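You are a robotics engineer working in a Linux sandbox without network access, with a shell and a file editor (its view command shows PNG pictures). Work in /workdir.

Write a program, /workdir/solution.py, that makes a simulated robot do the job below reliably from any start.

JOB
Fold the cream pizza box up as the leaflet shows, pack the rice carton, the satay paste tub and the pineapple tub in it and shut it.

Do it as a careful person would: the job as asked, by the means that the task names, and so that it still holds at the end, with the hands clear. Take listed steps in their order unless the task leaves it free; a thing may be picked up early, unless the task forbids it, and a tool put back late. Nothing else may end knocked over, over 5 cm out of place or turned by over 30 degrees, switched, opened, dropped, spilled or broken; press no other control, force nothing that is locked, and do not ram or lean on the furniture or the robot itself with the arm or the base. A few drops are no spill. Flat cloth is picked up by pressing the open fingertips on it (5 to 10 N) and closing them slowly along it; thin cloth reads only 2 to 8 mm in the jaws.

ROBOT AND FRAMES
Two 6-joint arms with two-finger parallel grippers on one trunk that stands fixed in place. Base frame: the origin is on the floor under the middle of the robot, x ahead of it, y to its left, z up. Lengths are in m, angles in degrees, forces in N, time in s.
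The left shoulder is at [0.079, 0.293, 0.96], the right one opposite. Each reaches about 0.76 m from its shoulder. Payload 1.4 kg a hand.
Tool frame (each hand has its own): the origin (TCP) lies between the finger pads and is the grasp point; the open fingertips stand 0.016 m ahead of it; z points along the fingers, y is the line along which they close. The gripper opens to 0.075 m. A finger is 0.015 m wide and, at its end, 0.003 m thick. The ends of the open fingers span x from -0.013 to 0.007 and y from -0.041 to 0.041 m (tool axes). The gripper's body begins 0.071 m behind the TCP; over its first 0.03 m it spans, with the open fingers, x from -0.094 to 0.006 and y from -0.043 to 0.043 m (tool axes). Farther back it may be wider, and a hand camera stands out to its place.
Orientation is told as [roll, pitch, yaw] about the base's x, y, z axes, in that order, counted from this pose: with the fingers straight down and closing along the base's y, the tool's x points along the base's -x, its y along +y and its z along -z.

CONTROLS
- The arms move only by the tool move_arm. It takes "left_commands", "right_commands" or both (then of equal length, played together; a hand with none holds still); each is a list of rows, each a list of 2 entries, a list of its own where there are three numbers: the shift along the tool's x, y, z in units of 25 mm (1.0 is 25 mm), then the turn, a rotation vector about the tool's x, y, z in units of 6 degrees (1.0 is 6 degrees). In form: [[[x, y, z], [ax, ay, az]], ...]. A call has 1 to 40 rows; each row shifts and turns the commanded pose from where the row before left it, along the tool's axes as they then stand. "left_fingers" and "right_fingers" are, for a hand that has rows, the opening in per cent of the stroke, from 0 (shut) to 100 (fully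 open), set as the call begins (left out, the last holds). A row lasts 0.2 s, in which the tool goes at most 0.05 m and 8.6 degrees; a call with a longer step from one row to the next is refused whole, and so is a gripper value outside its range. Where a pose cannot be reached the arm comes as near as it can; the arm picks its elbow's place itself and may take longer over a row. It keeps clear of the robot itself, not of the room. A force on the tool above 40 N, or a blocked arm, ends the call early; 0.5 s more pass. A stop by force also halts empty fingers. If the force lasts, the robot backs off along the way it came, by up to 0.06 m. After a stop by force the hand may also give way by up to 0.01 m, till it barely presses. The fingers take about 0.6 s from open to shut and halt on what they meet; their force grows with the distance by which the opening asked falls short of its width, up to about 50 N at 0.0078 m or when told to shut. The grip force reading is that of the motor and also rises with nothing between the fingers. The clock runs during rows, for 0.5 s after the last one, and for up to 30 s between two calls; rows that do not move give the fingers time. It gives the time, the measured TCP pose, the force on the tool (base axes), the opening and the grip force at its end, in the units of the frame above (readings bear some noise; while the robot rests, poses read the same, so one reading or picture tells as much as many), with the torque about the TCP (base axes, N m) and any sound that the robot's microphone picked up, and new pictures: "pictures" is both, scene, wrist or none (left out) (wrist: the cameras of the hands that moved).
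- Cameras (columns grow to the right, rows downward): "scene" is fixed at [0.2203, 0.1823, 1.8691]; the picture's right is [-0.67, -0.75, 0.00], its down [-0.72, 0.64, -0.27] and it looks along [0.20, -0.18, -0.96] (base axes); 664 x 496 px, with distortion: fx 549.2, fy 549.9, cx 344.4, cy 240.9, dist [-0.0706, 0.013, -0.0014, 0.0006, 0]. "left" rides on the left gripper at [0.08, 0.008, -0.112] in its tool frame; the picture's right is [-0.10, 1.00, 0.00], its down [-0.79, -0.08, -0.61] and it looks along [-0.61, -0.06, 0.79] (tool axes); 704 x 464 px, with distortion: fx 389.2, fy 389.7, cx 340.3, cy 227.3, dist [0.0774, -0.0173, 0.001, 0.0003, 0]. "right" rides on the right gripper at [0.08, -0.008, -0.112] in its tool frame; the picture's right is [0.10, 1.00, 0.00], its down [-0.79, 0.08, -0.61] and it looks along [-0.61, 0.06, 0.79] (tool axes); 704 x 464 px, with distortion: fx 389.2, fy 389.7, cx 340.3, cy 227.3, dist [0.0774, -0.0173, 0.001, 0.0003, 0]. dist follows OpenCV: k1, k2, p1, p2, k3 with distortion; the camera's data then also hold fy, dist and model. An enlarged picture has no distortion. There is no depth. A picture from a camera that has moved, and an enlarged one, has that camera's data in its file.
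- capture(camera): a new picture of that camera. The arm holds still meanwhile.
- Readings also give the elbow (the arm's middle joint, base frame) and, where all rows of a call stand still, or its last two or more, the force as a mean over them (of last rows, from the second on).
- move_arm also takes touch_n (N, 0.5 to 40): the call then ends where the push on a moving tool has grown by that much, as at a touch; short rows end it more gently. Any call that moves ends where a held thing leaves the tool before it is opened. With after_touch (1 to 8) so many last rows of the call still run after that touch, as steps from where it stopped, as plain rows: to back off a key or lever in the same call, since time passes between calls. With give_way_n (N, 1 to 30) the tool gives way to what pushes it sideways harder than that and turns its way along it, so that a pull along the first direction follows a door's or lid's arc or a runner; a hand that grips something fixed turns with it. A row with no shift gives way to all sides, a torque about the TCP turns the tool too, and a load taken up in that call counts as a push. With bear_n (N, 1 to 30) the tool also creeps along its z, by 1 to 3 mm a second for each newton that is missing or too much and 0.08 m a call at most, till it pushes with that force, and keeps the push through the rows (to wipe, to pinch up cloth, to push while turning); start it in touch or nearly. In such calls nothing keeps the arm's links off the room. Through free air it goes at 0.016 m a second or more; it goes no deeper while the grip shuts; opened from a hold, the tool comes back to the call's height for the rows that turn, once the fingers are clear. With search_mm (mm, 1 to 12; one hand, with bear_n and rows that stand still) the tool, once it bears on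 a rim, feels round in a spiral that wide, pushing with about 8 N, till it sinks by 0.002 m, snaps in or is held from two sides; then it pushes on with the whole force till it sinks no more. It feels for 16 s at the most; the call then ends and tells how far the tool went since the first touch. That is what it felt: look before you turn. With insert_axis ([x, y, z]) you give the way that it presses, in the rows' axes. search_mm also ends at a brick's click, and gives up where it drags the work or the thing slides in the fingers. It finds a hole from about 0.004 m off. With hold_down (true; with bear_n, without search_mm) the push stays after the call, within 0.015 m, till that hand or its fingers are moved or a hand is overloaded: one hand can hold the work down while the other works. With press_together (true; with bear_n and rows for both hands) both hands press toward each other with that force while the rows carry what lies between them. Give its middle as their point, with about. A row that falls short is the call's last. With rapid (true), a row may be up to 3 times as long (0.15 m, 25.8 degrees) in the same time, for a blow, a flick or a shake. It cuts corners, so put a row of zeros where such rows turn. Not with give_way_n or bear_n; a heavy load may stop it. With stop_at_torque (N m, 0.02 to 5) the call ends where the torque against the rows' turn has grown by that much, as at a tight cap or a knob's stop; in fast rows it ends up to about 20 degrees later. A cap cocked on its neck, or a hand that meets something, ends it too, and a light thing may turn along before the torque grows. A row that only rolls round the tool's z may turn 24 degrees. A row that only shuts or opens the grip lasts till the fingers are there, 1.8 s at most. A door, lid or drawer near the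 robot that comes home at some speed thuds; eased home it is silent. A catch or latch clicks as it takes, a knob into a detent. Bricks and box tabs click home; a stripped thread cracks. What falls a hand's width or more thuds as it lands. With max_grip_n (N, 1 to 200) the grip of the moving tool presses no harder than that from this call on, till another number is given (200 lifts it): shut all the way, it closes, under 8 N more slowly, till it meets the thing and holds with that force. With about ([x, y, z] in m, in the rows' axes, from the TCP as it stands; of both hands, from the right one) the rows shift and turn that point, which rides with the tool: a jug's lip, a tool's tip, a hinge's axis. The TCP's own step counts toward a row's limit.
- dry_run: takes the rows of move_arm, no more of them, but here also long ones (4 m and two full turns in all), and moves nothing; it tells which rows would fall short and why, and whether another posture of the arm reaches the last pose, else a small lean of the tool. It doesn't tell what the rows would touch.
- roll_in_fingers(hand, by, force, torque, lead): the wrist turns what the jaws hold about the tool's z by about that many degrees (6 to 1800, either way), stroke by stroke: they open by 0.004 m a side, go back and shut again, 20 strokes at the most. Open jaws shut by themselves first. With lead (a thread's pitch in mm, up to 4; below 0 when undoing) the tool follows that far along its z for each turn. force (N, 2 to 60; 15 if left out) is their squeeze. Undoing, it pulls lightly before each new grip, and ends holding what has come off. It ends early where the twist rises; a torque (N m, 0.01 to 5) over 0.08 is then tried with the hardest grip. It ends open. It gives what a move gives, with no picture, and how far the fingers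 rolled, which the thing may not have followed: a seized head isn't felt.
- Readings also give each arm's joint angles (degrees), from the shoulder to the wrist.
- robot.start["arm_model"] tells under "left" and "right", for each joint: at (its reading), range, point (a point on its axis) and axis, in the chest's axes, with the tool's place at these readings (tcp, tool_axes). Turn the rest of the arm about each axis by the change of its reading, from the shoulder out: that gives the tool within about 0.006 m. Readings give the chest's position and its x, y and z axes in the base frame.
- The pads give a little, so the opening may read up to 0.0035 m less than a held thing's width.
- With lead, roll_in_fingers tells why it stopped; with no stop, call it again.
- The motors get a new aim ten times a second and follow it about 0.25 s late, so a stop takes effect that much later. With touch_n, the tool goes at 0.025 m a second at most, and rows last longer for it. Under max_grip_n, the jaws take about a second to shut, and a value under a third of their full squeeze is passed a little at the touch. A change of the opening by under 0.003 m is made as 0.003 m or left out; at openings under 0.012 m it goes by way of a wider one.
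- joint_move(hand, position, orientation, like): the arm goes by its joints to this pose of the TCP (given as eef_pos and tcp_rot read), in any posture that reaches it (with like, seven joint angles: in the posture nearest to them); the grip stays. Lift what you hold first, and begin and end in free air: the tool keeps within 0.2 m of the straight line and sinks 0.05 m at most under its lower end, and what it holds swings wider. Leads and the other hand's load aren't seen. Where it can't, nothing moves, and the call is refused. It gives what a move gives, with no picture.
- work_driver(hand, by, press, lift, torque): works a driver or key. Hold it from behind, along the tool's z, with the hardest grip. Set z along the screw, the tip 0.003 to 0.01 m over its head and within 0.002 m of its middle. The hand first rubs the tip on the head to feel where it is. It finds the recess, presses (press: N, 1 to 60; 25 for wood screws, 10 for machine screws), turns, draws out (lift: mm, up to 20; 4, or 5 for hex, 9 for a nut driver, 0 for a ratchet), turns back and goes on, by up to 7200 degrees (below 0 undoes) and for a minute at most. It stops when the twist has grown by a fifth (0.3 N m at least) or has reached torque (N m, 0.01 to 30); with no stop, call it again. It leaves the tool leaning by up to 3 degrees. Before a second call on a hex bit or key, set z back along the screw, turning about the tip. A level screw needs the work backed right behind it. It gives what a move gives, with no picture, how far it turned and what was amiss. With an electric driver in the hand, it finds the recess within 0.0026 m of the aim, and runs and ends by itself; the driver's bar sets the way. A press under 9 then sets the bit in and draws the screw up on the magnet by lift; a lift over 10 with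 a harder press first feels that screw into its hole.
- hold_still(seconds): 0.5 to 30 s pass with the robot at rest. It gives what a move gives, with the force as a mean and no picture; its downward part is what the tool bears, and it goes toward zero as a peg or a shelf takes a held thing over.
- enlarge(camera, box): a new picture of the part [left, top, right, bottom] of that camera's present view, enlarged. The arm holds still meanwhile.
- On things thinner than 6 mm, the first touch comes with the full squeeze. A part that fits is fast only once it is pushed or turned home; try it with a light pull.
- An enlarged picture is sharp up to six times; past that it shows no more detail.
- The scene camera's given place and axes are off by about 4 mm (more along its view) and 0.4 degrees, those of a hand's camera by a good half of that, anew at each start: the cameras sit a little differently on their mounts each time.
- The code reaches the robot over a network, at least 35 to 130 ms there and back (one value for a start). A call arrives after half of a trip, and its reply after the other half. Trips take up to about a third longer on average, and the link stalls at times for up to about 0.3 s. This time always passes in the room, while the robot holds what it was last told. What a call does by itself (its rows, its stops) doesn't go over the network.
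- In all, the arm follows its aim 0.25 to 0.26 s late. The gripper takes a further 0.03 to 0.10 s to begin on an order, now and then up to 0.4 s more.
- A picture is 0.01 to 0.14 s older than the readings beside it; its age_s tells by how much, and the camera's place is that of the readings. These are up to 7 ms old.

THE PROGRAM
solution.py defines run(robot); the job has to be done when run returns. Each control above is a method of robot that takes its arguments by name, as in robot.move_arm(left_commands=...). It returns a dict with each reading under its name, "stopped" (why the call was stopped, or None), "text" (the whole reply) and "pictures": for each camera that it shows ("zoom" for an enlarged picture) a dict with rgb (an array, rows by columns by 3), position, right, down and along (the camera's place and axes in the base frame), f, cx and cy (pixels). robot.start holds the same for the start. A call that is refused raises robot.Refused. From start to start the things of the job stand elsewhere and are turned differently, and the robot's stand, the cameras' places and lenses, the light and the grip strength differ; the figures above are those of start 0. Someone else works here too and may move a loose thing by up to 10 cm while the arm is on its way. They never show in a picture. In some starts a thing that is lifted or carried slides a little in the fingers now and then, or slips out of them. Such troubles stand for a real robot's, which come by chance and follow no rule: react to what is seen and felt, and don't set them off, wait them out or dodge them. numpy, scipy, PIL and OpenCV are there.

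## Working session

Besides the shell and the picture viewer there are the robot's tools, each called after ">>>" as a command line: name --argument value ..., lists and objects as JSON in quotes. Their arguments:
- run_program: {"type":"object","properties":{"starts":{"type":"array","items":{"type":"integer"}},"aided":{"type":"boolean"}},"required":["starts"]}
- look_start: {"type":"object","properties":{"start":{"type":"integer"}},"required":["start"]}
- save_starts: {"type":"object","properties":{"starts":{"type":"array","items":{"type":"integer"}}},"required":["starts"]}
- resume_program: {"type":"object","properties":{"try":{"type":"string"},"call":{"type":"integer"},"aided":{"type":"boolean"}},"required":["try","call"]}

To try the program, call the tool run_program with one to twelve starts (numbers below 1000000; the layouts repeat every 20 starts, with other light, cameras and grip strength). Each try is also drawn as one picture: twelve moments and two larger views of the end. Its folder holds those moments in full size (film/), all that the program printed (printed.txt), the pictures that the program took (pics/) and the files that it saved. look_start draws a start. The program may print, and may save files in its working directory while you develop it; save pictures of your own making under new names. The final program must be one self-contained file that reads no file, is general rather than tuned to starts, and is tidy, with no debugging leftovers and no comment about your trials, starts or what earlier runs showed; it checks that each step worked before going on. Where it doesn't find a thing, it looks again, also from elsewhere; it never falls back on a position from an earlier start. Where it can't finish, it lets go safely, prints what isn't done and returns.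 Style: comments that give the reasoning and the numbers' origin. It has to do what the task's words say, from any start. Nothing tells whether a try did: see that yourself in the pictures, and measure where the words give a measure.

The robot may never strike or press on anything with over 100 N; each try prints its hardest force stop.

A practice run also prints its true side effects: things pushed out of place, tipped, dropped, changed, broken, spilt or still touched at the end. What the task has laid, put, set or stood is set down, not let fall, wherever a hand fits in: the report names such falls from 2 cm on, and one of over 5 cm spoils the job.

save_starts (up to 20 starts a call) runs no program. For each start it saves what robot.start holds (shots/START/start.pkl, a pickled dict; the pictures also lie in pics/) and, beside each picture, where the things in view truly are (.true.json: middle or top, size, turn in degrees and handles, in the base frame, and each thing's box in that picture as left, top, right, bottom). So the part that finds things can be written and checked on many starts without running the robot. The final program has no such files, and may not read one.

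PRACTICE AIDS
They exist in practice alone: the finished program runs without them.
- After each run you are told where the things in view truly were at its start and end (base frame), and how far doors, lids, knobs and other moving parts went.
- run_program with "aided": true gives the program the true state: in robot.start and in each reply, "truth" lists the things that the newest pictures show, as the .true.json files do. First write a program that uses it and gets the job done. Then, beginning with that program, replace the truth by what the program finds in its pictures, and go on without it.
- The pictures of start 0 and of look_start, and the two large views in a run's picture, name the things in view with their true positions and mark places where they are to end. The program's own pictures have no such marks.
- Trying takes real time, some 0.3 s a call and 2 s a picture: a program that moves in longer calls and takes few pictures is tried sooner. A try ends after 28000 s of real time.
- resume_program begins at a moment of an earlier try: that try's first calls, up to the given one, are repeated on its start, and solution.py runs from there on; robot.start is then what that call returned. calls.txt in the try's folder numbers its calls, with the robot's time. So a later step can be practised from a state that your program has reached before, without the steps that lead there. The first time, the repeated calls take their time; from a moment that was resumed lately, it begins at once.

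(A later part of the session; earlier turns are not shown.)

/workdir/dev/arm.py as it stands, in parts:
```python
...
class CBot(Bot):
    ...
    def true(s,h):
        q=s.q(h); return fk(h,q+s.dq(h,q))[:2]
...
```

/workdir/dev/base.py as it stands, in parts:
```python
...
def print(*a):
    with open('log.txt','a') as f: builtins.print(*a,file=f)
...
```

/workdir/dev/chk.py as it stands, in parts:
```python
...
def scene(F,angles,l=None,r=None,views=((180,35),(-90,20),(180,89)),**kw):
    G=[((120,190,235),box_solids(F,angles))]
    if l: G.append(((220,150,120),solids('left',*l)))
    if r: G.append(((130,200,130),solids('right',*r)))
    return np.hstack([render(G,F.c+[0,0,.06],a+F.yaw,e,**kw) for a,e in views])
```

```bash
cd /workdir; cat dev/plan.py
```

```text
def pads(d,tilts,leans,azs=(0,)):
    """orientations in which a finger's pad faces along the level direction d"""
    g=A([(t,l,a,c) for t in tilts for l in leans for a in azs for c in (-1,1)],float)
    D=col(cosd(g[:,2]))*d+col(sind(g[:,2]))*np.cross(UP,d)
    z0=D*col(sind(g[:,0]))-UP*col(cosd(g[:,0])); x0=col(g[:,3])*np.cross(UP,D); c,s=col(cosd(g[:,1])),col(sind(g[:,1]))
    z,x=z0*c-x0*s,x0*c+z0*s; y=np.cross(z,x)
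    return g,np.stack([x,y,z],-1),-np.sign(dot(y,D))
def hand_gap(p,R,gap,pts,tip=None,skip=0):
    """least distance of the points to the hand, for each pose"""
    X=((pts-p[...,None,:])@R).astype(np.float32); d=lambda E,X:(X@E[:,:3].T+E[:,3]).max(-1)
    Y=X.copy(); Y[...,1]=abs(Y[...,1])-gap/2; f=d(_FING,Y)
    if skip: f=np.where(np.linalg.norm(X-tip[...,None,:],axis=-1)<skip,1,f)
    return np.min([f]+[d(E,X) for E in _REST],0).min(-1)
def thin(pts,step):
    return pts[np.unique((pts/step).round().astype(int),axis=0,return_index=True)[1]]
class Option:
    """K ways to lead a tool point through M points"""
    def __init__(s,h,R,tip,P,f,gap,cost,clouds,label=None,skip=.014,margin=5,room=.002):
        K,M=len(R),P.shape[-2]; R=np.broadcast_to(R[:,None] if R.ndim==3 else R,(K,M,3,3)); tip=A(tip,float)
        tip=np.broadcast_to(tip[:,None] if tip.ndim==2 else tip,(K,M,3)); P=np.broadcast_to(P,(K,M,3)); f=np.broadcast_to(A(f,float),(K,M,3))
        p=P-mv(R,tip); q,m=vik(h,p,R); qc=loaded(h,q,f,tip); off=np.linalg.norm(vfk(h,qc)[0][3][0]-p,axis=-1).max(1)
        m=np.minimum(m,np.minimum(qc-QLO,QHI-qc).min(-1)+3).min(1); low=(p[...,2,None]+R[...,2,:]@LOWPTS.T).min((1,2))
        i=np.flatnonzero((m>margin)&(low>.752)&(off<.108)); s.why=[K,int((m>margin).sum()),len(i)]
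        C=vcaps(h,np.concatenate([q[i],qc[i]],1),gap); ok=body_gap(h,C).min(1,initial=1)>0; i,C=i[ok],C[ok]; s.why.append(len(i))
        for j,c in enumerate(clouds):
            j=min(j,M-1)
            for part in np.array_split(c[np.argsort(-c[:,2])],len(c)//200+1):
                if len(part) and len(i): ok=hand_gap(p[i,j],R[i,j],gap,part,tip[i,j],skip)>room; i,C=i[ok],C[ok]
        s.why.append(len(i)); cost=cost+np.clip(15-m,0,None)*.3+off*30; o=np.argsort(cost[i]); i=i[o]; s.C=C[o]
        s.h,s.gap=h,gap; s.p,s.R,s.tip,s.f,s.q,s.qc,s.cost,s.m,s.off=(x[i] for x in (p,R,tip,f,q,qc,cost,m,off))
        s.label=None if label is None else label[i]
    def way(s,k): return [(s.p[k,j],s.R[k,j],s.f[k,j],s.tip[k,j]) for j in range(s.p.shape[1])]
    def tell(s,k): return f'{s.h} {s.label[k] if s.label is not None else k} cost {s.cost[k]:.1f} m {s.m[k]:.0f} off {s.off[k]*1000:.0f}'
def pair(pairs,want=.012,nw=16):
    best=(30,)
    for W,H in pairs:
        for w in range(min(nw,len(W.cost))):
            i=np.arange(len(H.cost)); d=np.ones(len(i)); M=W.q.shape[1]
            for j in [M-1,2*M-1,M//2,M+M//2]+list(range(2*M)):
                c=W.cost[w]+H.cost[i]+np.maximum(0,want-d)*1000; ok=c<best[0]; i,d=i[ok],d[ok]
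                if not len(i): break
                d=np.minimum(d,vapart(H.C[i,j//M],W.C[w,j]))
            else:
                c=W.cost[w]+H.cost[i]+np.maximum(0,want-d)*1000; k=c.argmin()
                if c[k]<best[0]: best=c[k],W,w,H,i[k],d[k]
    if len(best)==1: raise SystemError('no plan '+' | '.join(f'{x.h} {x.why}' for p in pairs for x in p))
    c,W,w,H,o,d=best; print('PLAN',W.tell(w),'| hold',H.tell(o),'| apart',round(d*1000))
    return W,w,H,o
def holders(h,F,spots,N,cl,leans=(0,15,30,45),side=(0,0,0)):
    g,R=hands(F,leans,range(0,360,45),range(0,360,30)); n=len(g); spots=A(spots,float)
    P=np.repeat(A([F.P(*s[:2],3) for s in spots]),n,0)[:,None]; lab=np.c_[np.repeat(spots[:,:2],n,0),np.tile(g,(len(spots),1))]
    cl=thin(cl[cl[:,2]>.7455],.006)
    return Option(h,np.tile(R,(len(spots),1,1)),T0,P,A(side)-N*UP,0,np.repeat(spots[:,2],n)+lab[:,2]*.02,[cl],lab,skip=0,room=.005)
def fam(n): return [n]+[k for c,P in PANELS.items() if P[0]==n for k in fam(c)]
def raised(F,st,names=None):
    c=cloud(F,st,names); return c[c[:,2]>.7445]
def side_path(s,a0,a1=176,y=-45):
    """finger tip (x,z), force (x,z) and angle for overfolding a side"""
    out=[]
    for a in list(np.arange(a0,a1-5,12.))+[a1]:
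        c,n=A([cosd(a),sind(a)]),A([-sind(a),cosd(a)]); deep=np.interp(a,[60,90],[16,9])
        edge=44.8*c-1.5*n+A([-deep*sind(8),-deep]); face=np.interp(a,[90,130,176],[36,38,36])*c-2.5*n; w=np.clip((a-78)/12,0,1)
        P=edge*(1-w)+face*w+[81.5,1.5]; P[1]=max(P[1],2); f=np.interp(a,[60,100],[6,7.5])*n-np.interp(a,[20,60],[4,0])*c
        out.append((a,A([s*P[0],y,P[1]]),A([s*f[0],0,f[1]])))
    return out
def plan_side(F,st,s,a0,N=18):
    n='side'+'-+'[s>0]; pairs=[]; others=raised(F,st,[k for k in PANELS if k not in fam(n)])
    cl=np.vstack([others]+[cloud(F,{**st,n:a},fam(n)) for a in (90,115,140,170)])
    for h,e in (('right',-1),('left',1)):
        g,R,sg=pads(-s*F.ex,(4,8,12),(0,15,30,42)); gap=.045; ys=(20,45,65); tip=np.c_[np.where(g[:,1]>0,.005,0),sg*gap/2,0*sg+.015]
        paths=[side_path(s,a0,y=e*y) for y in ys]; rep_=lambda x:np.repeat(A(x),len(g),0); til=lambda x:np.concatenate([x]*len(ys))
        W=Option(h,til(R),til(tip),rep_([[F.P(*p) for _,p,_ in path] for path in paths]),A([F.R@f for _,_,f in paths[0]]),gap,til(abs(g[:,0]-8)*.1+g[:,1]*.02)+rep_(ys)*.02,[others]*len(paths[0]),np.c_[til(g),rep_(ys)*e]); W.angles=[a for a,_,_ in paths[0]]
        pairs.append((W,holders(OTHER[h],F,[(s*x,-e*v,v*.03+(15-x)*.04) for x in (15,-10) for v in (15,40,65)],N,cl,side=s*F.ex*4)))
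    return pair(pairs)
def tipped(F,st,s,a):
    """points of the blank while all but side s is swung up by a about that side's crease"""
    n='side'+'-+'[s>0]; piv=F.P(s*81.5,0,1.5); c=cloud(F,st,[k for k in PANELS if k not in fam(n)])
    c=piv+(c-piv)@rv(s*F.ey,a).T; return c[c[:,2]>.7455]
def plan_seesaw(F,st,s,top=50,N=20):
    b=st.get('side'+'+-'[s>0],0); angs=[0,3,6,10,15,21,28,35,42,top]; pairs=[]; piv=F.P(s*81.5,0,1.5); d=s*F.ex
    cl=np.vstack([tipped(F,st,s,a) for a in (top/2,top+8)])
    for h in ('right','left'):
        g,R,sg=pads(d,(8,14),(0,15,30,42)); gap=.06; ys=(-70,-30,15,60); tip=np.c_[np.where(g[:,1]>0,.005,0),sg*gap/2,0*sg+.015]
        deep=min(10,44.8*sind(b)); e=[F.P(-s*(81.5+44.8*cosd(b)),y,1+44.8*sind(b)) for y in ys]
        P=A([[piv+rv(s*F.ey,a)@(x-piv)-UP*deep/1000 for a in angs] for x in e]); f=A([rv(s*F.ey,a)@(d*np.interp(a,[20,50],[7,4])+UP*min(2,a*.2)) for a in angs])
        rep_=lambda x:np.repeat(A(x),len(g),0); til=lambda x:np.concatenate([x]*len(ys))
        W=Option(h,til(R),til(tip),rep_(P),f,gap,til(abs(g[:,0]-14)*.05+g[:,1]*.03)+abs(rep_(ys)-20)*.015,[],np.c_[til(g),rep_(ys)]); W.angles=angs
        pairs.append((W,holders(OTHER[h],F,[(s*94,v,abs(v-30)*.02) for v in (-60,-30,0,30,60)],N,cl)))
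    return pair(pairs)
def _edge(a,b,n): return np.linspace(a,b,n)
FPTS=np.vstack([_edge((x0,s*3,16),(x1,s*y1,z1),34) for s in (-1,1) for x0,x1,y1,z1 in ((6,7,25,-52),(-6,-94,20,-35),(0,-30,25,-52))]+[_edge((-6,0,16),(-94,0,-35),34)])/1000
def touch_path(F,st,n,spot,angles,R):
    """where the shut fingers' tip has to be to bear on panel n's outer face at spot"""
    P=[]; C=[]; N=[]; poly=PANELS[n][3]; X=(FPTS-T0)@np.swapaxes(R,-1,-2)@F.R*1000
    for j,a in enumerate(angles):
        Q,t=posed({**st,n:a})[n]; sp=A(spot,float); sp=sp[j] if sp.ndim==2 else sp; Y=(X if X.ndim==3 else X[:,j])@Q+[*sp,0]
        c=Y[np.arange(len(Y)),np.where(_inside(poly,Y),Y[...,2],-99).argmax(-1)]; C.append(c); N.append(F.R@Q[:,2])
        P.append(F.P(*(Q@[*sp,0]+t))-c[:,2:]*N[-1]/1000)
    return np.stack(P,1),np.stack(C,1),A(N)
def hold_spots(kind):
    if kind=='f': return [(x,y,abs(y-60)*.005+abs(x)*.01) for x in (-35,0,35) for y in (20,60,108)]
    return [(x,y,abs(y+40)*.005+abs(x)*.01) for x in (-35,0,35) for y in (-10,-45,-110)]
def plan_ear(F,st,n,top=156,N=12):
    s=1 if n[-1]=='+' else -1; e=-1 if n[0]=='f' else 1; a0=min(st.get(n,0),60)-16; angs=np.linspace(a0,top,int((top-a0)/20)+2); pairs=[]
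    g,R0=hands(F,(0,12,24,36),range(0,360,30),range(0,360,20)); ks=(0,.3,.6,.9)
    R=np.concatenate([A([rv(UP,s*e*k*(a-70)) for a in angs])[None]@R0[:,None] for k in ks]); g=np.c_[np.tile(g,(len(ks),1)),np.repeat(ks,len(R0))]
    P,C,Nn=touch_path(F,st,n,(s*95,e*124),angs,R); lever=abs(C[...,1])-83.5; tipping=(abs(C[...,0])-81.5)/np.maximum(lever,1)*cosd(angs)
    cost=np.clip(tipping.max(1)-.35,0,9)*6+np.clip(-tipping.min(1)-.35,0,9)*1.5+C[...,2].mean(1)*.1+g[:,0]*.01+g[:,3]*.5
    ok=(lever.min(1)>18)&(cost<9); g,R,P,cost=np.c_[g,tipping.max(1),tipping.min(1)][ok].round(2),R[ok],P[ok],cost[ok]
    others=thin(raised(F,st,[k for k in PANELS if k!=n]),.006); cl=np.vstack([others]+[cloud(F,{**st,n:a},[n]) for a in (60,110,150)])
    for h in ('right','left'):
        W=Option(h,R,T0,P,Nn*1.5,0,cost,[others]*len(angs),g,skip=0,room=.003); W.angles=angs
        pairs.append((W,holders(OTHER[h],F,hold_spots(n[0]),N,cl,leans=(0,20,40))))
    return pair(pairs)
def many(g,R,tip,paths,ys):
    rep_=lambda x:np.repeat(A(x),len(g),0); til=lambda x:np.concatenate([x]*len(ys))
    return til(R),til(tip),rep_(paths),til(g),rep_(ys)
def front_holders(h,F,st,N):
    return holders(h,F,[(x,y,abs(y-20)*.01+abs(x)*.01) for x in (-35,0,35) for y in (-5,20,45)],N,np.vstack([raised(F,st),cloud(F,{**st,'front':90},fam('front'))]),leans=(0,15,30,45),side=-F.ey*2)
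def plan_front_lift(F,st,top):
    a0=st.get('front',0); angs=[a0,a0+3,a0+6]+list(np.arange(a0+11,top,7.))+[top]; pairs=[]; deep=min(14,95*sind(max(a0,0)))
    g,R,sg=pads(F.ey,(6,12),(0,15,30,42)); gap=.06; xs=(-12,12); tip=np.c_[np.where(g[:,1]>0,.005,0),sg*gap/2,0*sg+.015]
    paths=[[F.P(x,-86.5-95*cosd(a),1+95*sind(a)-deep) for a in angs] for x in xs]
    f=A([rv(-F.ex,a)@(F.ey*np.interp(a,[25,60],[6,1.5])+UP*np.interp(a-a0,[0,10],[0,2.8])) for a in angs])
    R,tip,P,g,x=many(g,R,tip,paths,xs)
    for h in ('right','left'):
        W=Option(h,R,tip,P,f,gap,abs(g[:,0]-12)*.05+g[:,1]*.03,[raised(F,st,[k for k in PANELS if k not in fam('front')])]*len(angs),np.c_[g,x]); W.angles=angs
        pairs.append((W,front_holders(OTHER[h],F,st,14)))
    return pair(pairs)
def roll_path():
    return [(-165,50),(-140,72),(-112,84),(-88,86),(-74,82),(-62,72),(-55,65),(-61,62),(-58,53),(-57,44),(-57,34),(-58,24),(-59,18)]
def plan_roll(F,st):
    pairs=[]; g,R,sg=pads(F.ey,(0,),(0,)); gap=.035; xs=(-10,); tip=np.c_[np.where(g[:,1]>0,.005,0),-sg*gap/2,0*sg+.015]
    paths=[[F.P(x,y,z) for y,z in roll_path()] for x in xs]
    f=A([F.R@A([0,y,z]) for y,z in [(0,0),(2,2),(3,1),(3,0),(5,-2),(4,-5),(3,-6),(0,-6),(0,-9),(0,-11),(0,-9),(0,-7),(0,-6)]])
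    R,tip,P,g,x=many(g,R,tip,paths,xs)
    for h in ('right','left'):
        W=Option(h,R,tip,P,f,gap,abs(g[:,0])*.05+g[:,1]*.03+abs(x)*.01,[raised(F,st,['side-','side+','bear-','bear+'])]*len(f),np.c_[g,x],room=.006)
        pairs.append((W,front_holders(OTHER[h],F,st,14)))
    return pair(pairs)
def plan_front_lift(F,st,top):
    angs=[0,2,4,7,11,16,22]+list(np.arange(29,top,7.))+[top]; pairs=[]; gap=.07
    T=[posed({'front':a,'top':.47*min(a,14),'inner':.39*min(a,14)})['inner'] for a in angs]
    for s in (-1,):
        g,R,sg=pads(-s*F.ex,(8,13),(0,15,30,42)); tip=np.c_[np.where(g[:,1]>0,.005,0),sg*gap/2,0*sg+.015]
        P=A([F.P(*(Q@[s*76.5,-172,1]+t)) for Q,t in T]); f=A([-s*F.ex*5+F.R@A([0,sind(a),cosd(a)])*min(3.1,a*.25) for a in angs])
        for h in ('right','left'):
            W=Option(h,R,tip,P,f,gap,abs(g[:,0]-13)*.05+g[:,1]*.03,[raised(F,st,[k for k in PANELS if k not in fam('front')])]*len(angs),g); W.angles=angs; W.out=s*F.ex
            pairs.append((W,holders(OTHER[h],F,[(x,y,abs(y+30)*.03+abs(x)*.01) for x in (-35,0,35) for y in (-45,-25,-5,20)],20,np.vstack([raised(F,st),cloud(F,{**st,'front':top},fam('front'))]),leans=(0,15,30,45),side=s*F.ex*3)))
    return pair(pairs)

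def plan_tuck(F,st,h,p,R,N=24):
    W=Option(h,R[None],T0,(p+R@T0)[None],(0,0,0),.012,A([0.]),[],margin=0)
    g,Rs=hands(F,(0,15,30,45),range(0,360,30),range(0,360,20)); xs=(-60,-40,40,55,68); n=len(g)
    P=np.repeat(A([F.P(x,-80,50) for x in xs]),n,0)[:,None]; lab=np.c_[np.repeat(xs,n),np.tile(g,(len(xs),1))]
    H=Option(OTHER[h],np.tile(Rs,(len(xs),1,1)),T0,P,-N*UP,0,lab[:,1]*.02+abs(lab[:,0])*.02+abs(cosd(lab[:,3])),[],lab)
    return pair([(W,H)])
```

```bash
cd /workdir; cat dev/exe.py; cat dev/e25.py; cat dev/mk dev/lg dev/call dev/L.py
```

```text
def parkpose(h): sg=SG[h]; return A([.27,.42*sg,1.0]),rpy(0,0,30*sg)
def travel(b,h,p,R,f=None,up=.06,top=.86):
    p0,R0=b.true(h); b.trim[h]=np.zeros(6); a=p0+UP*max(0,min(.12,max(top-p0[2],up*(p0[2]<.9)))); c=p+UP*max(0,top-p[2])
    while ik(h,a,R0)[1]<1 and a[2]>p0[2]: a=a-UP*.01
    qa,qb=ik(h,a,R0)[0],ik(h,c,R)[0]; n=int(abs(qb-qa).max()/6)+1
    way=[(a,R0)]+[fk(h,qa+(qb-qa)*k/n)[:2] for k in range(1,n+1)]; z0=min(a[2],c[2])
    way=[(x+UP*max(0,z0-x[2]),X) for x,X in way]
    b.move(h,way[0],step=.04); b.move(h,way[1:]+[(p,R)],f,step=.04)
def park(b,*hs):
    for h in hs: travel(b,h,*parkpose(h))
    print('parked',hs,b.last['t'])
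def resumed(robot,cal=14):
    b=CBot(robot,CAL[cal])
    for h in b.cmd: b.cmd[h]=b.aim(h,*parkpose(h))
    return b
def press(b,H,o):
    p,R,f,tip=H.way(o)[0]; h=H.h; travel(b,h,p+UP*.03,R,0); b.move(h,(p+UP*.008,R)); b.settle(h)
    b.move(h,[(p,R),(p,R,-5*UP,tip)],step=.004); b.move(h,(p,R,f,tip),step=.01)
def unpress(b,h):
    p,R=b.want[h]; b.move(h,[(p,R,-2*UP,T0),(p+UP*.03,R)],step=.01)
def lead(b,h,steps,tol=.003,n=3,fmax=14,gain=.7,each=None,**kw):
    """steps: p,R,f,tip,free"""
    off=b.trim[h].copy()
    for i,(p,R,f,tip,u) in enumerate(steps):
        p=p+f*.0006; goal=p+R@tip; u=A(u,float)
        for k in range(n):
            t,T=b.true(h); e=goal-t-T@tip; pp=p-u*(u@e)*(k>0); q=ik(h,pp,R)[0]; J=fk(h,q)[2]
            ff=np.degrees(J.T@np.r_[f,np.cross(R@tip,f)]/KQ)
            b.play({h:b.line(b.cmd[h],fk(h,q-b.dq(h,q)+ff+off)[:2],.02)},**kw)
            if b.last['stopped'] or 'out of reach' in b.last['text'] or 'other arm' in b.last['text']: raise SystemError('short')
            t,T=b.true(h); e=goal-t-T@tip; slack=u*(u@e); e=e-slack
            new=off+gain*(ik(h,p-slack,R)[0]-ik(h,t,T)[0]); tot=np.linalg.norm(np.linalg.lstsq(J.T,KQ*np.radians(new+ff),rcond=None)[0][:3])
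            if tot<max(fmax,np.linalg.norm(f)+3): off=new
            if np.linalg.norm(e)<tol: break
        b.want[h]=(p,R)
        if each: each(i,k)
def shot(b,F,tag,*names,cams=('right',)):
    for c in cams: b.snap(c,c[0]+tag)
    bx=b.T['box']; print('  ##',tag,'t',b.last['t'],' '.join(f"{k}={b.T[TRUE[k]]['now']}{'' if TRUE[k] in b.new else '?'}" if TRUE[k] in b.T else '' for k in names),'box',F.inv(A(bx['centre'])),bx['yaw'],bx['tilt'])
def reframe(b): bx=b.T['box']; return Frame(bx['centre'],bx['yaw'])
def overfold_side(b,F,st,s,a0,N=22):
    W,w,H,o=plan_side(F,st,s,a0,N); h=W.h; n='side'+'-+'[s>0]; way=W.way(w); press(b,H,o); b.tips(H.h,F)
    p,R,f,tip=way[0]; out=s*F.ex
    travel(b,h,p+out*.012+UP*.03,R,60); b.move(h,(p+out*.012,R)); b.settle(h); b.move(h,(p,R,-out*4,tip),step=.005); b.tips(h,F)
    steps=[(p,R,f,tip,(0,0,0)) for (p,R,f,tip),a in zip(way,W.angles)]
    def each(i,k): b.tips(h,F,f'{W.angles[i]:.0f} {k}'); i%2 or shot(b,F,f'{n}{i}',n,'fear'+n[-1],'bear'+n[-1],cams=(h,))
    lead(b,h,steps,each=each); p,R,f,tip=way[-1]
    b.move(h,(p,R,-UP*14,tip),step=.01); b.tips(h,F); shot(b,F,n+'down',n,cams=(h,))
    b.move(h,[w[:2] for w in way[:5:-1]]+[(way[6][0]+out*.012+UP*.04,R)],step=.01); shot(b,F,n+'rel',n,'fear'+n[-1],'bear'+n[-1],cams=(h,))
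    park(b,h); unpress(b,H.h); park(b,H.h)
def seesaw(b,F,st,s,top=50):
    W,w,H,o=plan_seesaw(F,st,s,top); h=W.h; n='side'+'-+'[s>0]; way=W.way(w); press(b,H,o); b.tips(H.h,F)
    p,R,f,tip=way[0]; out=-s*F.ex; flat=st.get('side'+'+-'[s>0],0)<3
    travel(b,h,p+out*.007+UP*.03,R,80); b.move(h,(p+out*.007+UP*.008,R)); b.settle(h)
    b.move(h,[(p+out*.007,R),(p+out*.007,R,-UP*2*flat,tip)],step=.003); b.move(h,(p,R,f-UP*2*flat,tip),step=.004); b.tips(h,F)
    for i,j in ((1,4),(4,7),(7,10)):
        b.move(h,way[i:j],step=.01); b.tips(h,F); shot(b,F,f'ss{n}{i}',n,'side'+'+-'[s>0],'back','lid','wing'+n[-1],cams=(h,H.h))
    p=way[3][0]; b.move(h,[(w[0],R,w[2]*.5,tip) for w in way[:3:-1]]+[(p+out*.015,R),(p+out*.015+UP*.04,R)],step=.02); shot(b,F,f'ss{n}rel',n,'back','lid','wing'+n[-1],cams=(h,H.h))
    park(b,h); unpress(b,H.h); park(b,H.h); shot(b,F,f'ss{n}end',n,'back','lid','wing'+n[-1],cams=('scene',))
def state(b): return {k:b.T[v]['now'] for k,v in TRUE.items() if v in b.T}
def look(b,tag=''):
    b.snap('scene'); print('  ##',tag,{k:v for k,v in state(b).items() if abs(v)>1},'unseen',[k for k,v in TRUE.items() if v not in b.new],b.T['box']['centre'],b.T['box']['yaw']); return reframe(b),state(b)
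def fold_ear(b,F,st,n):
    W,w,H,o=plan_ear(F,st,n); h=W.h; way=W.way(w); press(b,H,o); p,R,f,tip=way[0]
    travel(b,h,p+UP*.05,R,0); b.move(h,(p,R)); b.settle(h,1)
    def each(i,k): i%3 or shot(b,F,f'{n}{i}',n,'side'+n[-1],cams=(h,))
    lead(b,h,[x+((0,0,0),) for x in way[1:]],n=2,each=each); b.r.hold_still(seconds=5); b.tips(h,F); shot(b,F,n+'top',n,'side'+n[-1],cams=(h,))
    back=[x[:2] for x,a in zip(way,W.angles) if a>60][::-1]; b.move(h,back+[(back[-1][0]+UP*.05,back[-1][1])],step=.02); shot(b,F,n+'rel',n,'side'+n[-1],cams=(h,))
    park(b,h); unpress(b,H.h); park(b,H.h); st[n]=b.T[TRUE[n]]['now']
FR=('front','top','inner')
def lift_front(b,F,st,top):
    W,w,H,o=plan_front_lift(F,st,top); h=W.h; way=W.way(w); press(b,H,o); b.tips(H.h,F)
    p,R,f,tip=way[0]; out=W.out; flat=st.get('front',0)<3
    travel(b,h,p+out*.007+UP*.03,R,80); b.move(h,(p+out*.007+UP*.008,R)); b.settle(h)
    b.move(h,[(p+out*.007,R),(p+out*.007,R,-UP*2*flat,tip)],step=.003); b.move(h,(p,R,f-UP*2*flat,tip),step=.004); b.tips(h,F)
    for i in range(1,len(way),2):
        b.move(h,way[i:i+2],step=.01); b.tips(h,F); shot(b,F,f'fl{top}_{i}',*FR,cams=(h,))
    b.r.hold_still(seconds=4)
    back=[(x[0],R,x[2]*.5,tip) for x,a in zip(way,W.angles) if a>top*.4][::-1]; p=back[-1][0]
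    b.move(h,back+[(p+out*.02,R),(p+out*.02+UP*.04,R)],step=.02); shot(b,F,f'fl{top}rel',*FR,cams=(h,))
    park(b,h); unpress(b,H.h); park(b,H.h); st.update({k:b.T[TRUE[k]]['now'] for k in FR})
def roll(b,F,st):
    W,w,H,o=plan_roll(F,st); h=W.h; way=W.way(w); press(b,H,o); b.tips(H.h,F); p,R,f,tip=way[0]
    travel(b,h,p-F.ey*.02,R,47); b.move(h,(p,R)); b.settle(h)
    def each(i,k): b.tips(h,F,f'{i} {k}'); shot(b,F,f'roll{i}',*FR,'side-','side+','fear-','fear+',cams=(h,))
    lead(b,h,[x+((0,0,0),) for x in way[1:]],n=2,each=each,fmax=18); p,R,f,tip=way[-1]
    b.trim[h]*=0; q=p+F.ey*(-82-F.inv(p)[1])/1000+UP*.003; bar=T0
    b.move(h,(q+F.ey*.006,R,-UP*8,tip),32,hold=3); b.tips(h,F); shot(b,F,'pinch0',*FR,cams=(h,))
    b.move(h,(q+F.ey*.006,R),hold=1); b.move(h,(q,R),0,hold=5); b.tips(h,F); shot(b,F,'pinch1',*FR,cams=(h,))
    for D,N in ((0,18),(0,13),(0,10),(0,7),(12,30),(14,18),(14,13),(14,10),(14,7),(14,4)):
        b.move(h,(q,R,-UP*D,bar),0,hold=5,step=.005,max_grip_n=N); b.tips(h,F); shot(b,F,f'relax{D}_{N}',*FR,cams=(h,))
    b.move(h,(q,R),40,hold=3); b.move(h,(q+UP*.07,R)); shot(b,F,f'pinchrel',*FR,'side-','side+','fear-','fear+',cams=(h,))
    park(b,h); unpress(b,H.h); park(b,H.h)
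def run(robot):
    b=resumed(robot); st={'side-':83.9,'side+':75.8,'fear-':91.2,'fear+':83.1,'bear-':91.9,'bear+':93.0,'front':41.2}
    F,s=look(b); roll(b,F,st); look(b); b.zoom(F.P(0,60,0),.25,'zend')
#!/bin/bash
cd /workdir; cat dev/base.py dev/kin.py dev/vk.py dev/model.py dev/pnp.py dev/arm.py dev/plan.py dev/exe.py dev/$1.py > solution.py; python3 -m py_compile solution.py
#!/bin/bash
d=$(ls -d /workdir/runs/* | tail -1); [ -n "$1" ] && d=$(ls -d /workdir/runs/$1* | head -1); cut -c1-200 $d/log.txt; tail -5 $d/printed.txt | cut -c1-300
#!/bin/bash
# call NNN time -> call number
grep -m1 " $2 s" /workdir/runs/$1*/calls.txt
import glob,json,time
for _f in ('base','kin','vk','model','pnp','arm','plan','exe','caps','chk'): exec(open(f'/workdir/dev/{_f}.py').read())
print=builtins.print
```

```bash
cd /workdir; ls runs | tail -15; ls runs/049_start14 | head -50; ls runs/049_start14/film; cat dev/chk.py; cat runs/049_start14/printed.txt | cut -c1-400 | tail -40
```

```text
036_start14
037_start14
038_start14
039_start14
040_start14
041_start14
042_start14
043_start14
044_start14
045_start14
046_start14
047_start14
048_start14
049_start14
050_start14
calls.txt
data.pkl
film
film.png
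log.txt
pics
printed.txt
rpinch0.pkl
rpinch0.png
rpinch1.pkl
rpinch1.png
rpinchrel.pkl
rpinchrel.png
rrelax10_30.pkl
rrelax10_30.png
rrelax22_10.pkl
rrelax22_10.png
rrelax22_13.pkl
rrelax22_13.png
rrelax22_18.pkl
rrelax22_18.png
rrelax22_30.pkl
rrelax22_30.png
rrelax22_4.pkl
rrelax22_4.png
rrelax22_7.pkl
rrelax22_7.png
rroll0.pkl
rroll0.png
rroll1.pkl
rroll1.png
rroll10.pkl
rroll10.png
rroll11.pkl
rroll11.png
rroll2.pkl
rroll2.png
rroll3.pkl
rroll3.png
rroll4.pkl
rroll4.png
rroll5.pkl
rroll5.png
rroll6.pkl
rroll6.png
rroll7.pkl
rroll7.png
rroll8.pkl
rroll8.png
rroll9.pkl
00_539s.png
01_544s.png
02_544s.png
03_573s.png
04_573s.png
05_603s.png
06_603s.png
07_619s.png
08_619s.png
09_619s.png
10_619s.png
11_619s.png
# offline checker + renderer
from scipy.spatial import ConvexHull
CAPS=[(0,0,[-35,-35,-250],[-15,7,-35],35),(0,0,[0,-9,9],[-5,11,7],39),(1,0,[-5,21,-54],[-15,-9,-24],28),(1,0,[-72,0,-1],[8,0,-2],33),(2,0,[0,0,0],[0,0,60],30),
 (3,0,[-91,-46,-83],[-91,46,-83],3),(3,0,[-44,-44,-96],[-44,44,-96],3),(3,0,[-4,-45,-77],[-4,45,-77],3),(3,0,[-91,-46,-83],[-4,-45,-77],3),(3,0,[-91,46,-83],[-4,45,-77],3),(3,0,[-21,0,-134],[79,0,-118],6),(3,0,[86,0,-110],[97,0,-124],12)]
for s in (-1,1): CAPS+=[(3,s,[8,2*s,18],[-3,16*s,-48],2),(3,s,[-3,4*s,14],[-88,11*s,-48],2),(3,s,[13,29*s,-43],[-96,24*s,-53],2),(3,s,[0,3*s,14],[-96,24*s,-53],2),(3,s,[5,3*s,14],[10,27*s,-45],2)]
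_CL=A([c[0] for c in CAPS]); _CS=A([c[1] for c in CAPS]); _CP=A([[c[2],c[3]] for c in CAPS])/1000.; _CR=A([c[4] for c in CAPS])/1000.
def caps(h,p,R,g=0):
    Lk=links(h,p,R); O=A([l[0] for l in Lk])[_CL]; Q=A([l[1] for l in Lk])[_CL]; P=_CP.copy(); P[:,:,1]+=(_CS*g/2)[:,None]
    return np.einsum('cij,ckj->cki',Q,P)+O[:,None]
def apart(l,r):
    a=caps('left',*l); b=caps('right',*r)
    d=segdist(a[:,None,0],a[:,None,1],b[None,:,0],b[None,:,1])-_CR[:,None]-_CR[None]
    k=np.unravel_index(d.argmin(),d.shape); return round(d.min()*1000),(int(k[0]),int(k[1]))
def _cyl(a,b,r,n=10):
    a,b=A(a,float),A(b,float); z=unit(b-a); x=unit(np.cross(z,[.3,.5,.8])); y=np.cross(z,x); c=[r*(np.cos(t)*x+np.sin(t)*y) for t in np.arange(n)*2*np.pi/n]
    return A([e+k for e in (a,b) for k in c])
def solids(h,p,R,g=0):
    out=[]; T=lambda v:p+A(v)@R.T/1000
    for s in (-1,1):
        y=lambda v:s*(g*500+v)
        out.append(T([(6,y(0),16),(-6,y(0),16),(6,y(3),16),(-6,y(3),16),(7,y(0),-50),(7,y(25),-50),(-94,y(0),-35),(-94,y(0),-52),(-94,y(22),-36),(-94,y(25),-52)]))
    out.append(T([(x,y,z) for x in (-94,6) for y in (-43,43) for z in (-55,-101)]))
    out.append(T(_cyl((-44,0,-101),(-44,0,-190),30)))
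    out.append(T([(x,y,z) for x in (70,100) for y in (-21,21) for z in (-105,-135)])); out.append(T(_cyl((-21,0,-134),(79,0,-122),8)))
    c=caps(h,p,R,g); q,_,_,(S,E,J4,W)=ik(h,p,R)
    out+=[_cyl(*c[3],.033),_cyl(J4,W,.028),_cyl(E,J4,.033),_cyl(S,E,.035)]
    return out
def low(h,p,R,g=0): return round((min(s[:,2].min() for s in solids(h,p,R,g)[2:8])-.74)*1000)
def check(h,p,R,g=0):
    q,m,reach,_=ik(h,p,R); return f'{h[0]} q {q.round(0)} m {m:.0f} reach {reach*1000:.0f} low {low(h,p,R,g)}'
def box_solids(F,angles):
    out=[]
    for n,(Q,t) in posed(angles).items():
        v=A([(x,y,z) for x,y in PANELS[n][3] for z in (0,TH)])@Q.T+t; out.append(F.c+v@F.R.T/1000)
    return out
def render(groups,look,az,el,size=500,span=.5):
    d=A([cosd(el)*cosd(az),cosd(el)*sind(az),sind(el)]); rt=unit(np.cross(UP,d)); up=np.cross(d,rt); sc=size/span
    im=np.full((size,size,3),235,np.uint8); zb=np.full((size,size),-9.); yy,xx=np.mgrid[:size,:size]
    for col,ss in groups:
        for v in ss:
            H=ConvexHull(v,qhull_options='QJ'); P=np.c_[(v-look)@rt*sc+size/2,-(v-look)@up*sc+size/2,(v-look)@d]
            for tri,eq in zip(H.simplices,H.equations):
                if eq[:3]@d<=1e-3: continue
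                a=P[tri]; x0,y0=np.clip(np.floor(a[:,:2].min(0)).astype(int),0,size); x1,y1=np.clip(np.ceil(a[:,:2].max(0)).astype(int)+1,0,size)
                M=np.c_[a[:,:2],np.ones(3)]
                if x1<=x0 or y1<=y0 or abs(np.linalg.det(M))<1e-3: continue
                w=np.stack([xx[y0:y1,x0:x1],yy[y0:y1,x0:x1],np.ones((y1-y0,x1-x0))],-1)@np.linalg.inv(M); z=w@a[:,2]; m=(w.min(-1)>=-1e-6)&(z>zb[y0:y1,x0:x1])
                zb[y0:y1,x0:x1][m]=z[m]; im[y0:y1,x0:x1][m]=np.clip(A(col)*(.55+.3*eq[:3]@d+.25*eq[:3]@unit([.3,.2,1])),0,255)
    e=(abs(cv2.Laplacian(zb,cv2.CV_64F))>.004); im[e]//=2
    return im
def scene(F,angles,l=None,r=None,views=((180,35),(-90,20),(180,89)),**kw):
    G=[((120,190,235),box_solids(F,angles))]
    if l: G.append(((220,150,120),solids('left',*l)))
    if r: G.append(((130,200,130),solids('right',*r)))
    return np.hstack([render(G,F.c+[0,0,.06],a+F.yaw,e,**kw) for a,e in views])
```

View /workdir/v/leaf.png

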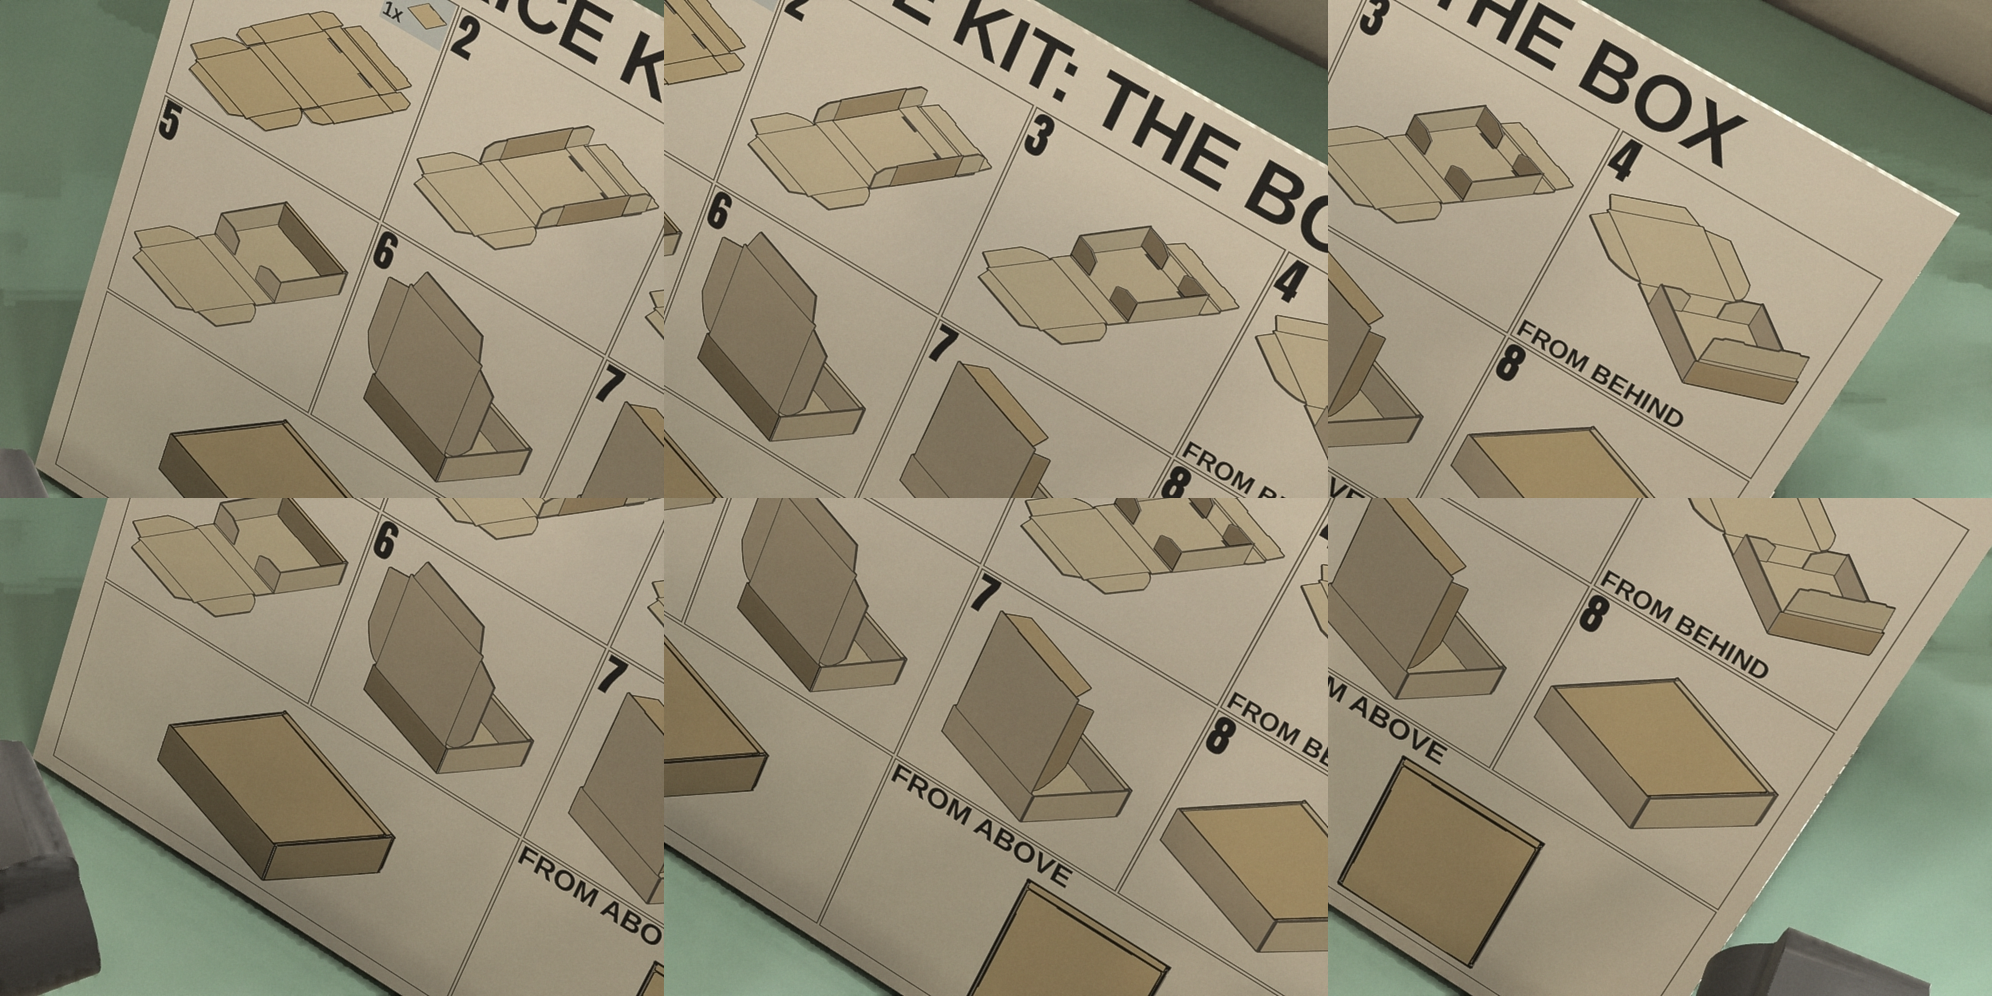

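View /workdir/runs/049_start14/zend.png

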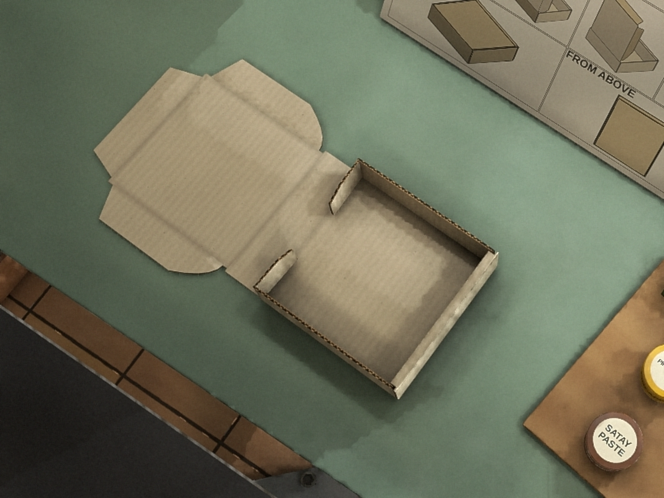

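```bash
cd /workdir; grep -l "down" runs/03*/log.txt runs/04*/log.txt; for r in $(grep -l "side.down" runs/0*/log.txt | tail -2); do echo $r; grep -B22 -A2 "side.down" $r | cut -c1-170 | tail -56; done
```

```text
runs/039_start14/log.txt
runs/039_start14/log.txt
25 0 r t 143.2 [119.6 -40.4   8. ] [ 74.4 -40.5  13.7] F [ 8. -0. -0.]
37 2 r t 145.8 [116.8 -40.8  13.5] [ 71.6 -40.9  19.4] F [ 7.  0. -2.]
  ## side+2 t 145.8 side+=28.0 fear+=0.0 bear+=0.6 box [1.  0.1 1. ] -4.0 0
49 1 r t 147.6 [110.  -40.4  22.3] [ 64.8 -40.2  28.1] F [ 5. -3. -1.]
61 2 r t 150.1 [101.  -40.6  30. ] [ 55.9 -40.5  36.2] F [ 7. -1.  2.]
  ## side+4 t 150.1 side+=57.9 fear+=0.0 bear+=0.6 box [0. 0. 1.] -4.0 0
73 2 r t 152.8 [ 83.4 -39.4  31.7] [ 38.6 -39.5  39.1] F [ 3. -2.  1.]
85 2 r t 155.3 [ 78.1 -39.3  32.6] [ 33.1 -39.6  39.4] F [ 6.  0. -2.]
  ## side+6 t 155.3 side+=91.7 fear+=0.0 bear+=0.6 box [0. 0. 1.] -4.0 0
97 2 r t 157.9 [ 68.4 -41.5  36.5] [ 23.8 -41.4  44.1] F [ 3.  1. -1.]
109 2 r t 160.4 [ 65.5 -41.8  36.1] [ 20.6 -41.8  42.8] F [ 4.  0. -0.]
  ## side+8 t 160.4 side+=113.3 fear+=0.0 bear+=0.6 box [0. 0. 1.] -4.0 0
121 1 r t 162.2 [ 61.7 -41.8  34.2] [ 16.9 -41.6  40.4] F [5. 1. 0.]
133 0 r t 163.1 [ 56.7 -41.4  30.1] [ 11.9 -41.3  36.2] F [3. 1. 3.]
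  ## side+10 t 163.1 side+=131.4 fear+=-0.7 bear+=-0.3 box [0. 0. 1.] -4.0 0
145 2 r t 165.7 [ 56.1 -40.4  25.9] [ 11.2 -40.2  31.1] F [ 3. -0.  5.]
157 2 r t 168.2 [ 56.9 -38.7  20.9] [ 12.  -38.6  25.6] F [ 2. -3.  8.]
  ## side+12 t 168.2 side+=137.1 fear+=-5.2 bear+=-5.2 box [0. 0. 1.] -4.0 0
169 2 r t 170.9 [ 60.8 -35.5  16.1] [ 15.6 -35.5  19.9] F [ 7. -0. 10.]
176 2 r t 173.4 [ 59.5 -35.7  14.2] [ 14.3 -35.7  18.4] F [ 5. -2. 14.]
  ## side+14 t 173.4 side+=140.4 fear+=-12.4 bear+=-12.4 box [0. 0. 1.] -4.0 0
 r t 175.0 [ 76.5 -38.8   5.7] [ 31.  -38.7   6.8] F [5. 1. 7.]
  ## side+down t 175.0 side+=100.8 box [0. 0. 1.] -4.0 0
  ## side+rel t 179.8 side+=82.5 fear+=-0.6 bear+=-0.6 box [0. 0. 1.] -4.0 0
parked ('right',) 185.8
--
15 2 r t 221.2 [-73.8 -43.8  14.1] [-118.8  -43.8    7.7] F [-7. -0.  1.]
  ## side-0 t 221.2 side-=24.5 fear-=0.0 bear-=0.7 box [0. 0. 1.] -4.0 0
27 0 r t 222.2 [-73.9 -44.   12.9] [-119.   -44.     6.7] F [-7.  0.  3.]
39 2 r t 224.7 [-70.4 -44.7  17.5] [-115.7  -44.6   12.1] F [-8. -3.  0.]
  ## side-2 t 224.7 side-=31.1 fear-=0.0 bear-=0.7 box [0. 0. 1.] -4.0 0
51 2 r t 227.3 [-60.6 -45.2  28.1] [-105.9  -45.2   21.9] F [-8.  1.  1.]
63 2 r t 229.8 [-45.3 -46.6  35.6] [-90.1 -46.5  28.2] F [-5. -0.  1.]
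  ## side-4 t 229.8 side-=70.9 fear-=0.0 bear-=0.7 box [2.  0.1 1. ] -3.0 0
75 2 r t 232.5 [-37.3 -45.7  36.9] [-82.1 -45.6  29.6] F [-5. -2. -2.]
87 2 r t 235.0 [-36.4 -44.8  40.6] [-81.4 -44.9  34.4] F [-4. -0. -3.]
  ## side-6 t 235.0 side-=83.4 fear-=0.0 bear-=0.7 box [2.  0.1 1. ] -3.0 0
99 0 r t 236.0 [-29.3 -44.8  42.4] [-74.3 -44.7  36.1] F [-5. -1. -3.]
111 0 r t 236.8 [-24.2 -45.   40.5] [-69.2 -45.1  34.5] F [-5. -1.  1.]
  ## side-8 t 236.8 side-=104.6 fear-=0.0 bear-=0.7 box [2.  0.1 1. ] -3.0 0
123 1 r t 238.6 [-16.  -44.9  37.4] [-61.  -44.8  31.6] F [-4.  1.  1.]
135 0 r t 239.4 [-10.8 -45.1  33.1] [-55.6 -45.   27.2] F [-4. -2.  3.]
  ## side-10 t 239.4 side-=132.1 fear-=-0.3 bear-=-0.4 box [2.  0.1 1. ] -3.0 0
147 2 r t 242.1 [ -7.1 -45.1  28.6] [-51.9 -45.3  22.7] F [-7. -2. 10.]
159 2 r t 244.6 [ -6.4 -45.   26.6] [-51.3 -45.1  20.8] F [-4. -1. 12.]
  ## side-12 t 244.6 side-=143.8 fear-=-21.2 bear-=-21.2 box [2.  0.1 1. ] -3.0 0
176 2 r t 247.4 [ -6.4 -44.8  23.9] [-51.1 -44.9  18.3] F [-2. -1. 17.]
 r t 248.5 [ -6.6 -44.4  21.6] [-51.2 -44.6  16.1] F [-1. -0. 16.]
  ## side-down t 248.5 side-=152.3 box [2.  0.1 1. ] -3.0 0
  ## side-rel t 252.7 side-=89.5 fear-=-31.4 bear-=-31.5 box [2.  0.1 1. ] -3.0 0
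parked ('right',) 260.7
```

```bash
cd /workdir; python3 - <<'E'
import json
t=json.load(open('shots/14/pics/000_scene.true.json')) if __import__('os').path.exists('shots/14/pics/000_scene.true.json') else None
import glob
print(glob.glob('shots/14/**',recursive=True))
t=t or json.load(open(glob.glob('shots/14/**/*scene.true.json',recursive=True)[0]))
t=t['things'] if isinstance(t,dict) and 'things' in t else t
for x in t:
    print({k:v for k,v in x.items() if k!='box'})
E
```

```text
['shots/14/', 'shots/14/start.pkl', 'shots/14/pics', 'shots/14/pics/000_scene.png', 'shots/14/pics/000_left.json', 'shots/14/pics/000_left.png', 'shots/14/pics/000_scene.json', 'shots/14/pics/000_scene.true.json', 'shots/14/pics/000_right.true.json', 'shots/14/pics/000_right.png', 'shots/14/pics/000_left.true.json', 'shots/14/pics/000_right.json']
{'name': 'cream pizza box', 'centre': [0.385, 0.036, 0.742], 'size': [0.163, 0.173, 0.003], 'yaw': -4.0, 'tilt': 0, 'foot_top_z': [0.74, 0.743]}
{'name': 'rice carton', 'centre': [0.541, -0.269, 0.764], 'size': [0.11, 0.05, 0.03], 'yaw': -99.0, 'tilt': 0, 'foot_top_z': [0.749, 0.779]}
{'name': 'cream pizza box inside', 'top': [0.385, 0.038, 0.743], 'size': [0.136, 0.136], 'yaw': -4.0}
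{'name': 'satay paste tub', 'centre': [0.37, -0.243, 0.765], 'size': [0.052, 0.052, 0.033], 'yaw': -99.0, 'tilt': 0, 'foot_top_z': [0.749, 0.782]}
{'name': 'pineapple tub', 'centre': [0.454, -0.256, 0.765], 'size': [0.052, 0.052, 0.033], 'yaw': -99.0, 'tilt': 0, 'foot_top_z': [0.749, 0.782]}
{'name': 'cream pizza box left side', 'centre': [0.281, 0.043, 0.742], 'moves': 'turns', 'axis': [0.07, 1.0, 0.0], 'pivot': [0.303, 0.041, 0.742], 'now': -0.0, 'shut_open': [90.0, 0.0]}
{'name': 'cream pizza box left back ear', 'centre': [0.288, 0.151, 0.742], 'handles': [[0.299, 0.17, 0.742]], 'moves': 'turns', 'axis': [1.0, -0.07, 0.0], 'pivot': [0.286, 0.126, 0.742], 'now': -0.0, 'shut_open': [90.0, 0.0]}
{'name': 'rice kit board', 'centre': [0.454, -0.256, 0.744], 'size': [0.15, 0.25, 0.009], 'yaw': -99.0, 'tilt': 0, 'foot_top_z': [0.74, 0.749]}
{'name': 'cream pizza box back wall', 'centre': [0.392, 0.145, 0.742], 'moves': 'turns', 'axis': [1.0, -0.07, 0.0], 'pivot': [0.39, 0.122, 0.742], 'now': -0.0, 'shut_open': [90.0, 0.0]}
{'name': 'cream pizza box inner wall', 'centre': [0.374, -0.124, 0.742], 'handles': [[0.373, -0.138, 0.741]], 'moves': 'turns', 'axis': [-1.0, 0.07, 0.0], 'pivot': [0.376, -0.102, 0.742], 'now': 0.0, 'shut_open': [90.0, 0.0]}
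{'name': 'cream pizza box wall top', 'centre': [0.376, -0.099, 0.742], 'moves': 'turns', 'axis': [-1.0, 0.07, 0.0], 'pivot': [0.376, -0.095, 0.742], 'now': 0.0, 'shut_open': [90.0, 0.0]}
{'name': 'cream pizza box left front ear', 'centre': [0.274, -0.069, 0.742], 'handles': [[0.281, -0.091, 0.742]], 'moves': 'turns', 'axis': [-1.0, 0.07, 0.0], 'pivot': [0.275, -0.04, 0.742], 'now': -0.0, 'shut_open': [90.0, 0.0]}
{'name': 'cream pizza box front wall', 'centre': [0.377, -0.073, 0.742], 'moves': 'turns', 'axis': [-1.0, 0.07, 0.0], 'pivot': [0.379, -0.051, 0.742], 'now': -0.0, 'shut_open': [90.0, 0.0]}
{'name': 'cream pizza box right side', 'centre': [0.489, 0.029, 0.742], 'moves': 'turns', 'axis': [-0.07, -1.0, 0.0], 'pivot': [0.466, 0.03, 0.742], 'now': -0.0, 'shut_open': [90.0, 0.0]}
{'name': 'cream pizza box left lid wing', 'centre': [0.305, 0.258, 0.741], 'handles': [[0.294, 0.269, 0.741]], 'moves': 'turns', 'axis': [0.07, 1.0, 0.0], 'pivot': [0.322, 0.254, 0.741], 'now': 0.0, 'shut_open': [90.0, 0.0]}
{'name': 'cream pizza box right back ear', 'centre': [0.496, 0.137, 0.742], 'handles': [[0.493, 0.157, 0.742]], 'moves': 'turns', 'axis': [1.0, -0.07, 0.0], 'pivot': [0.495, 0.112, 0.742], 'now': -0.0, 'shut_open': [90.0, 0.0]}
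```

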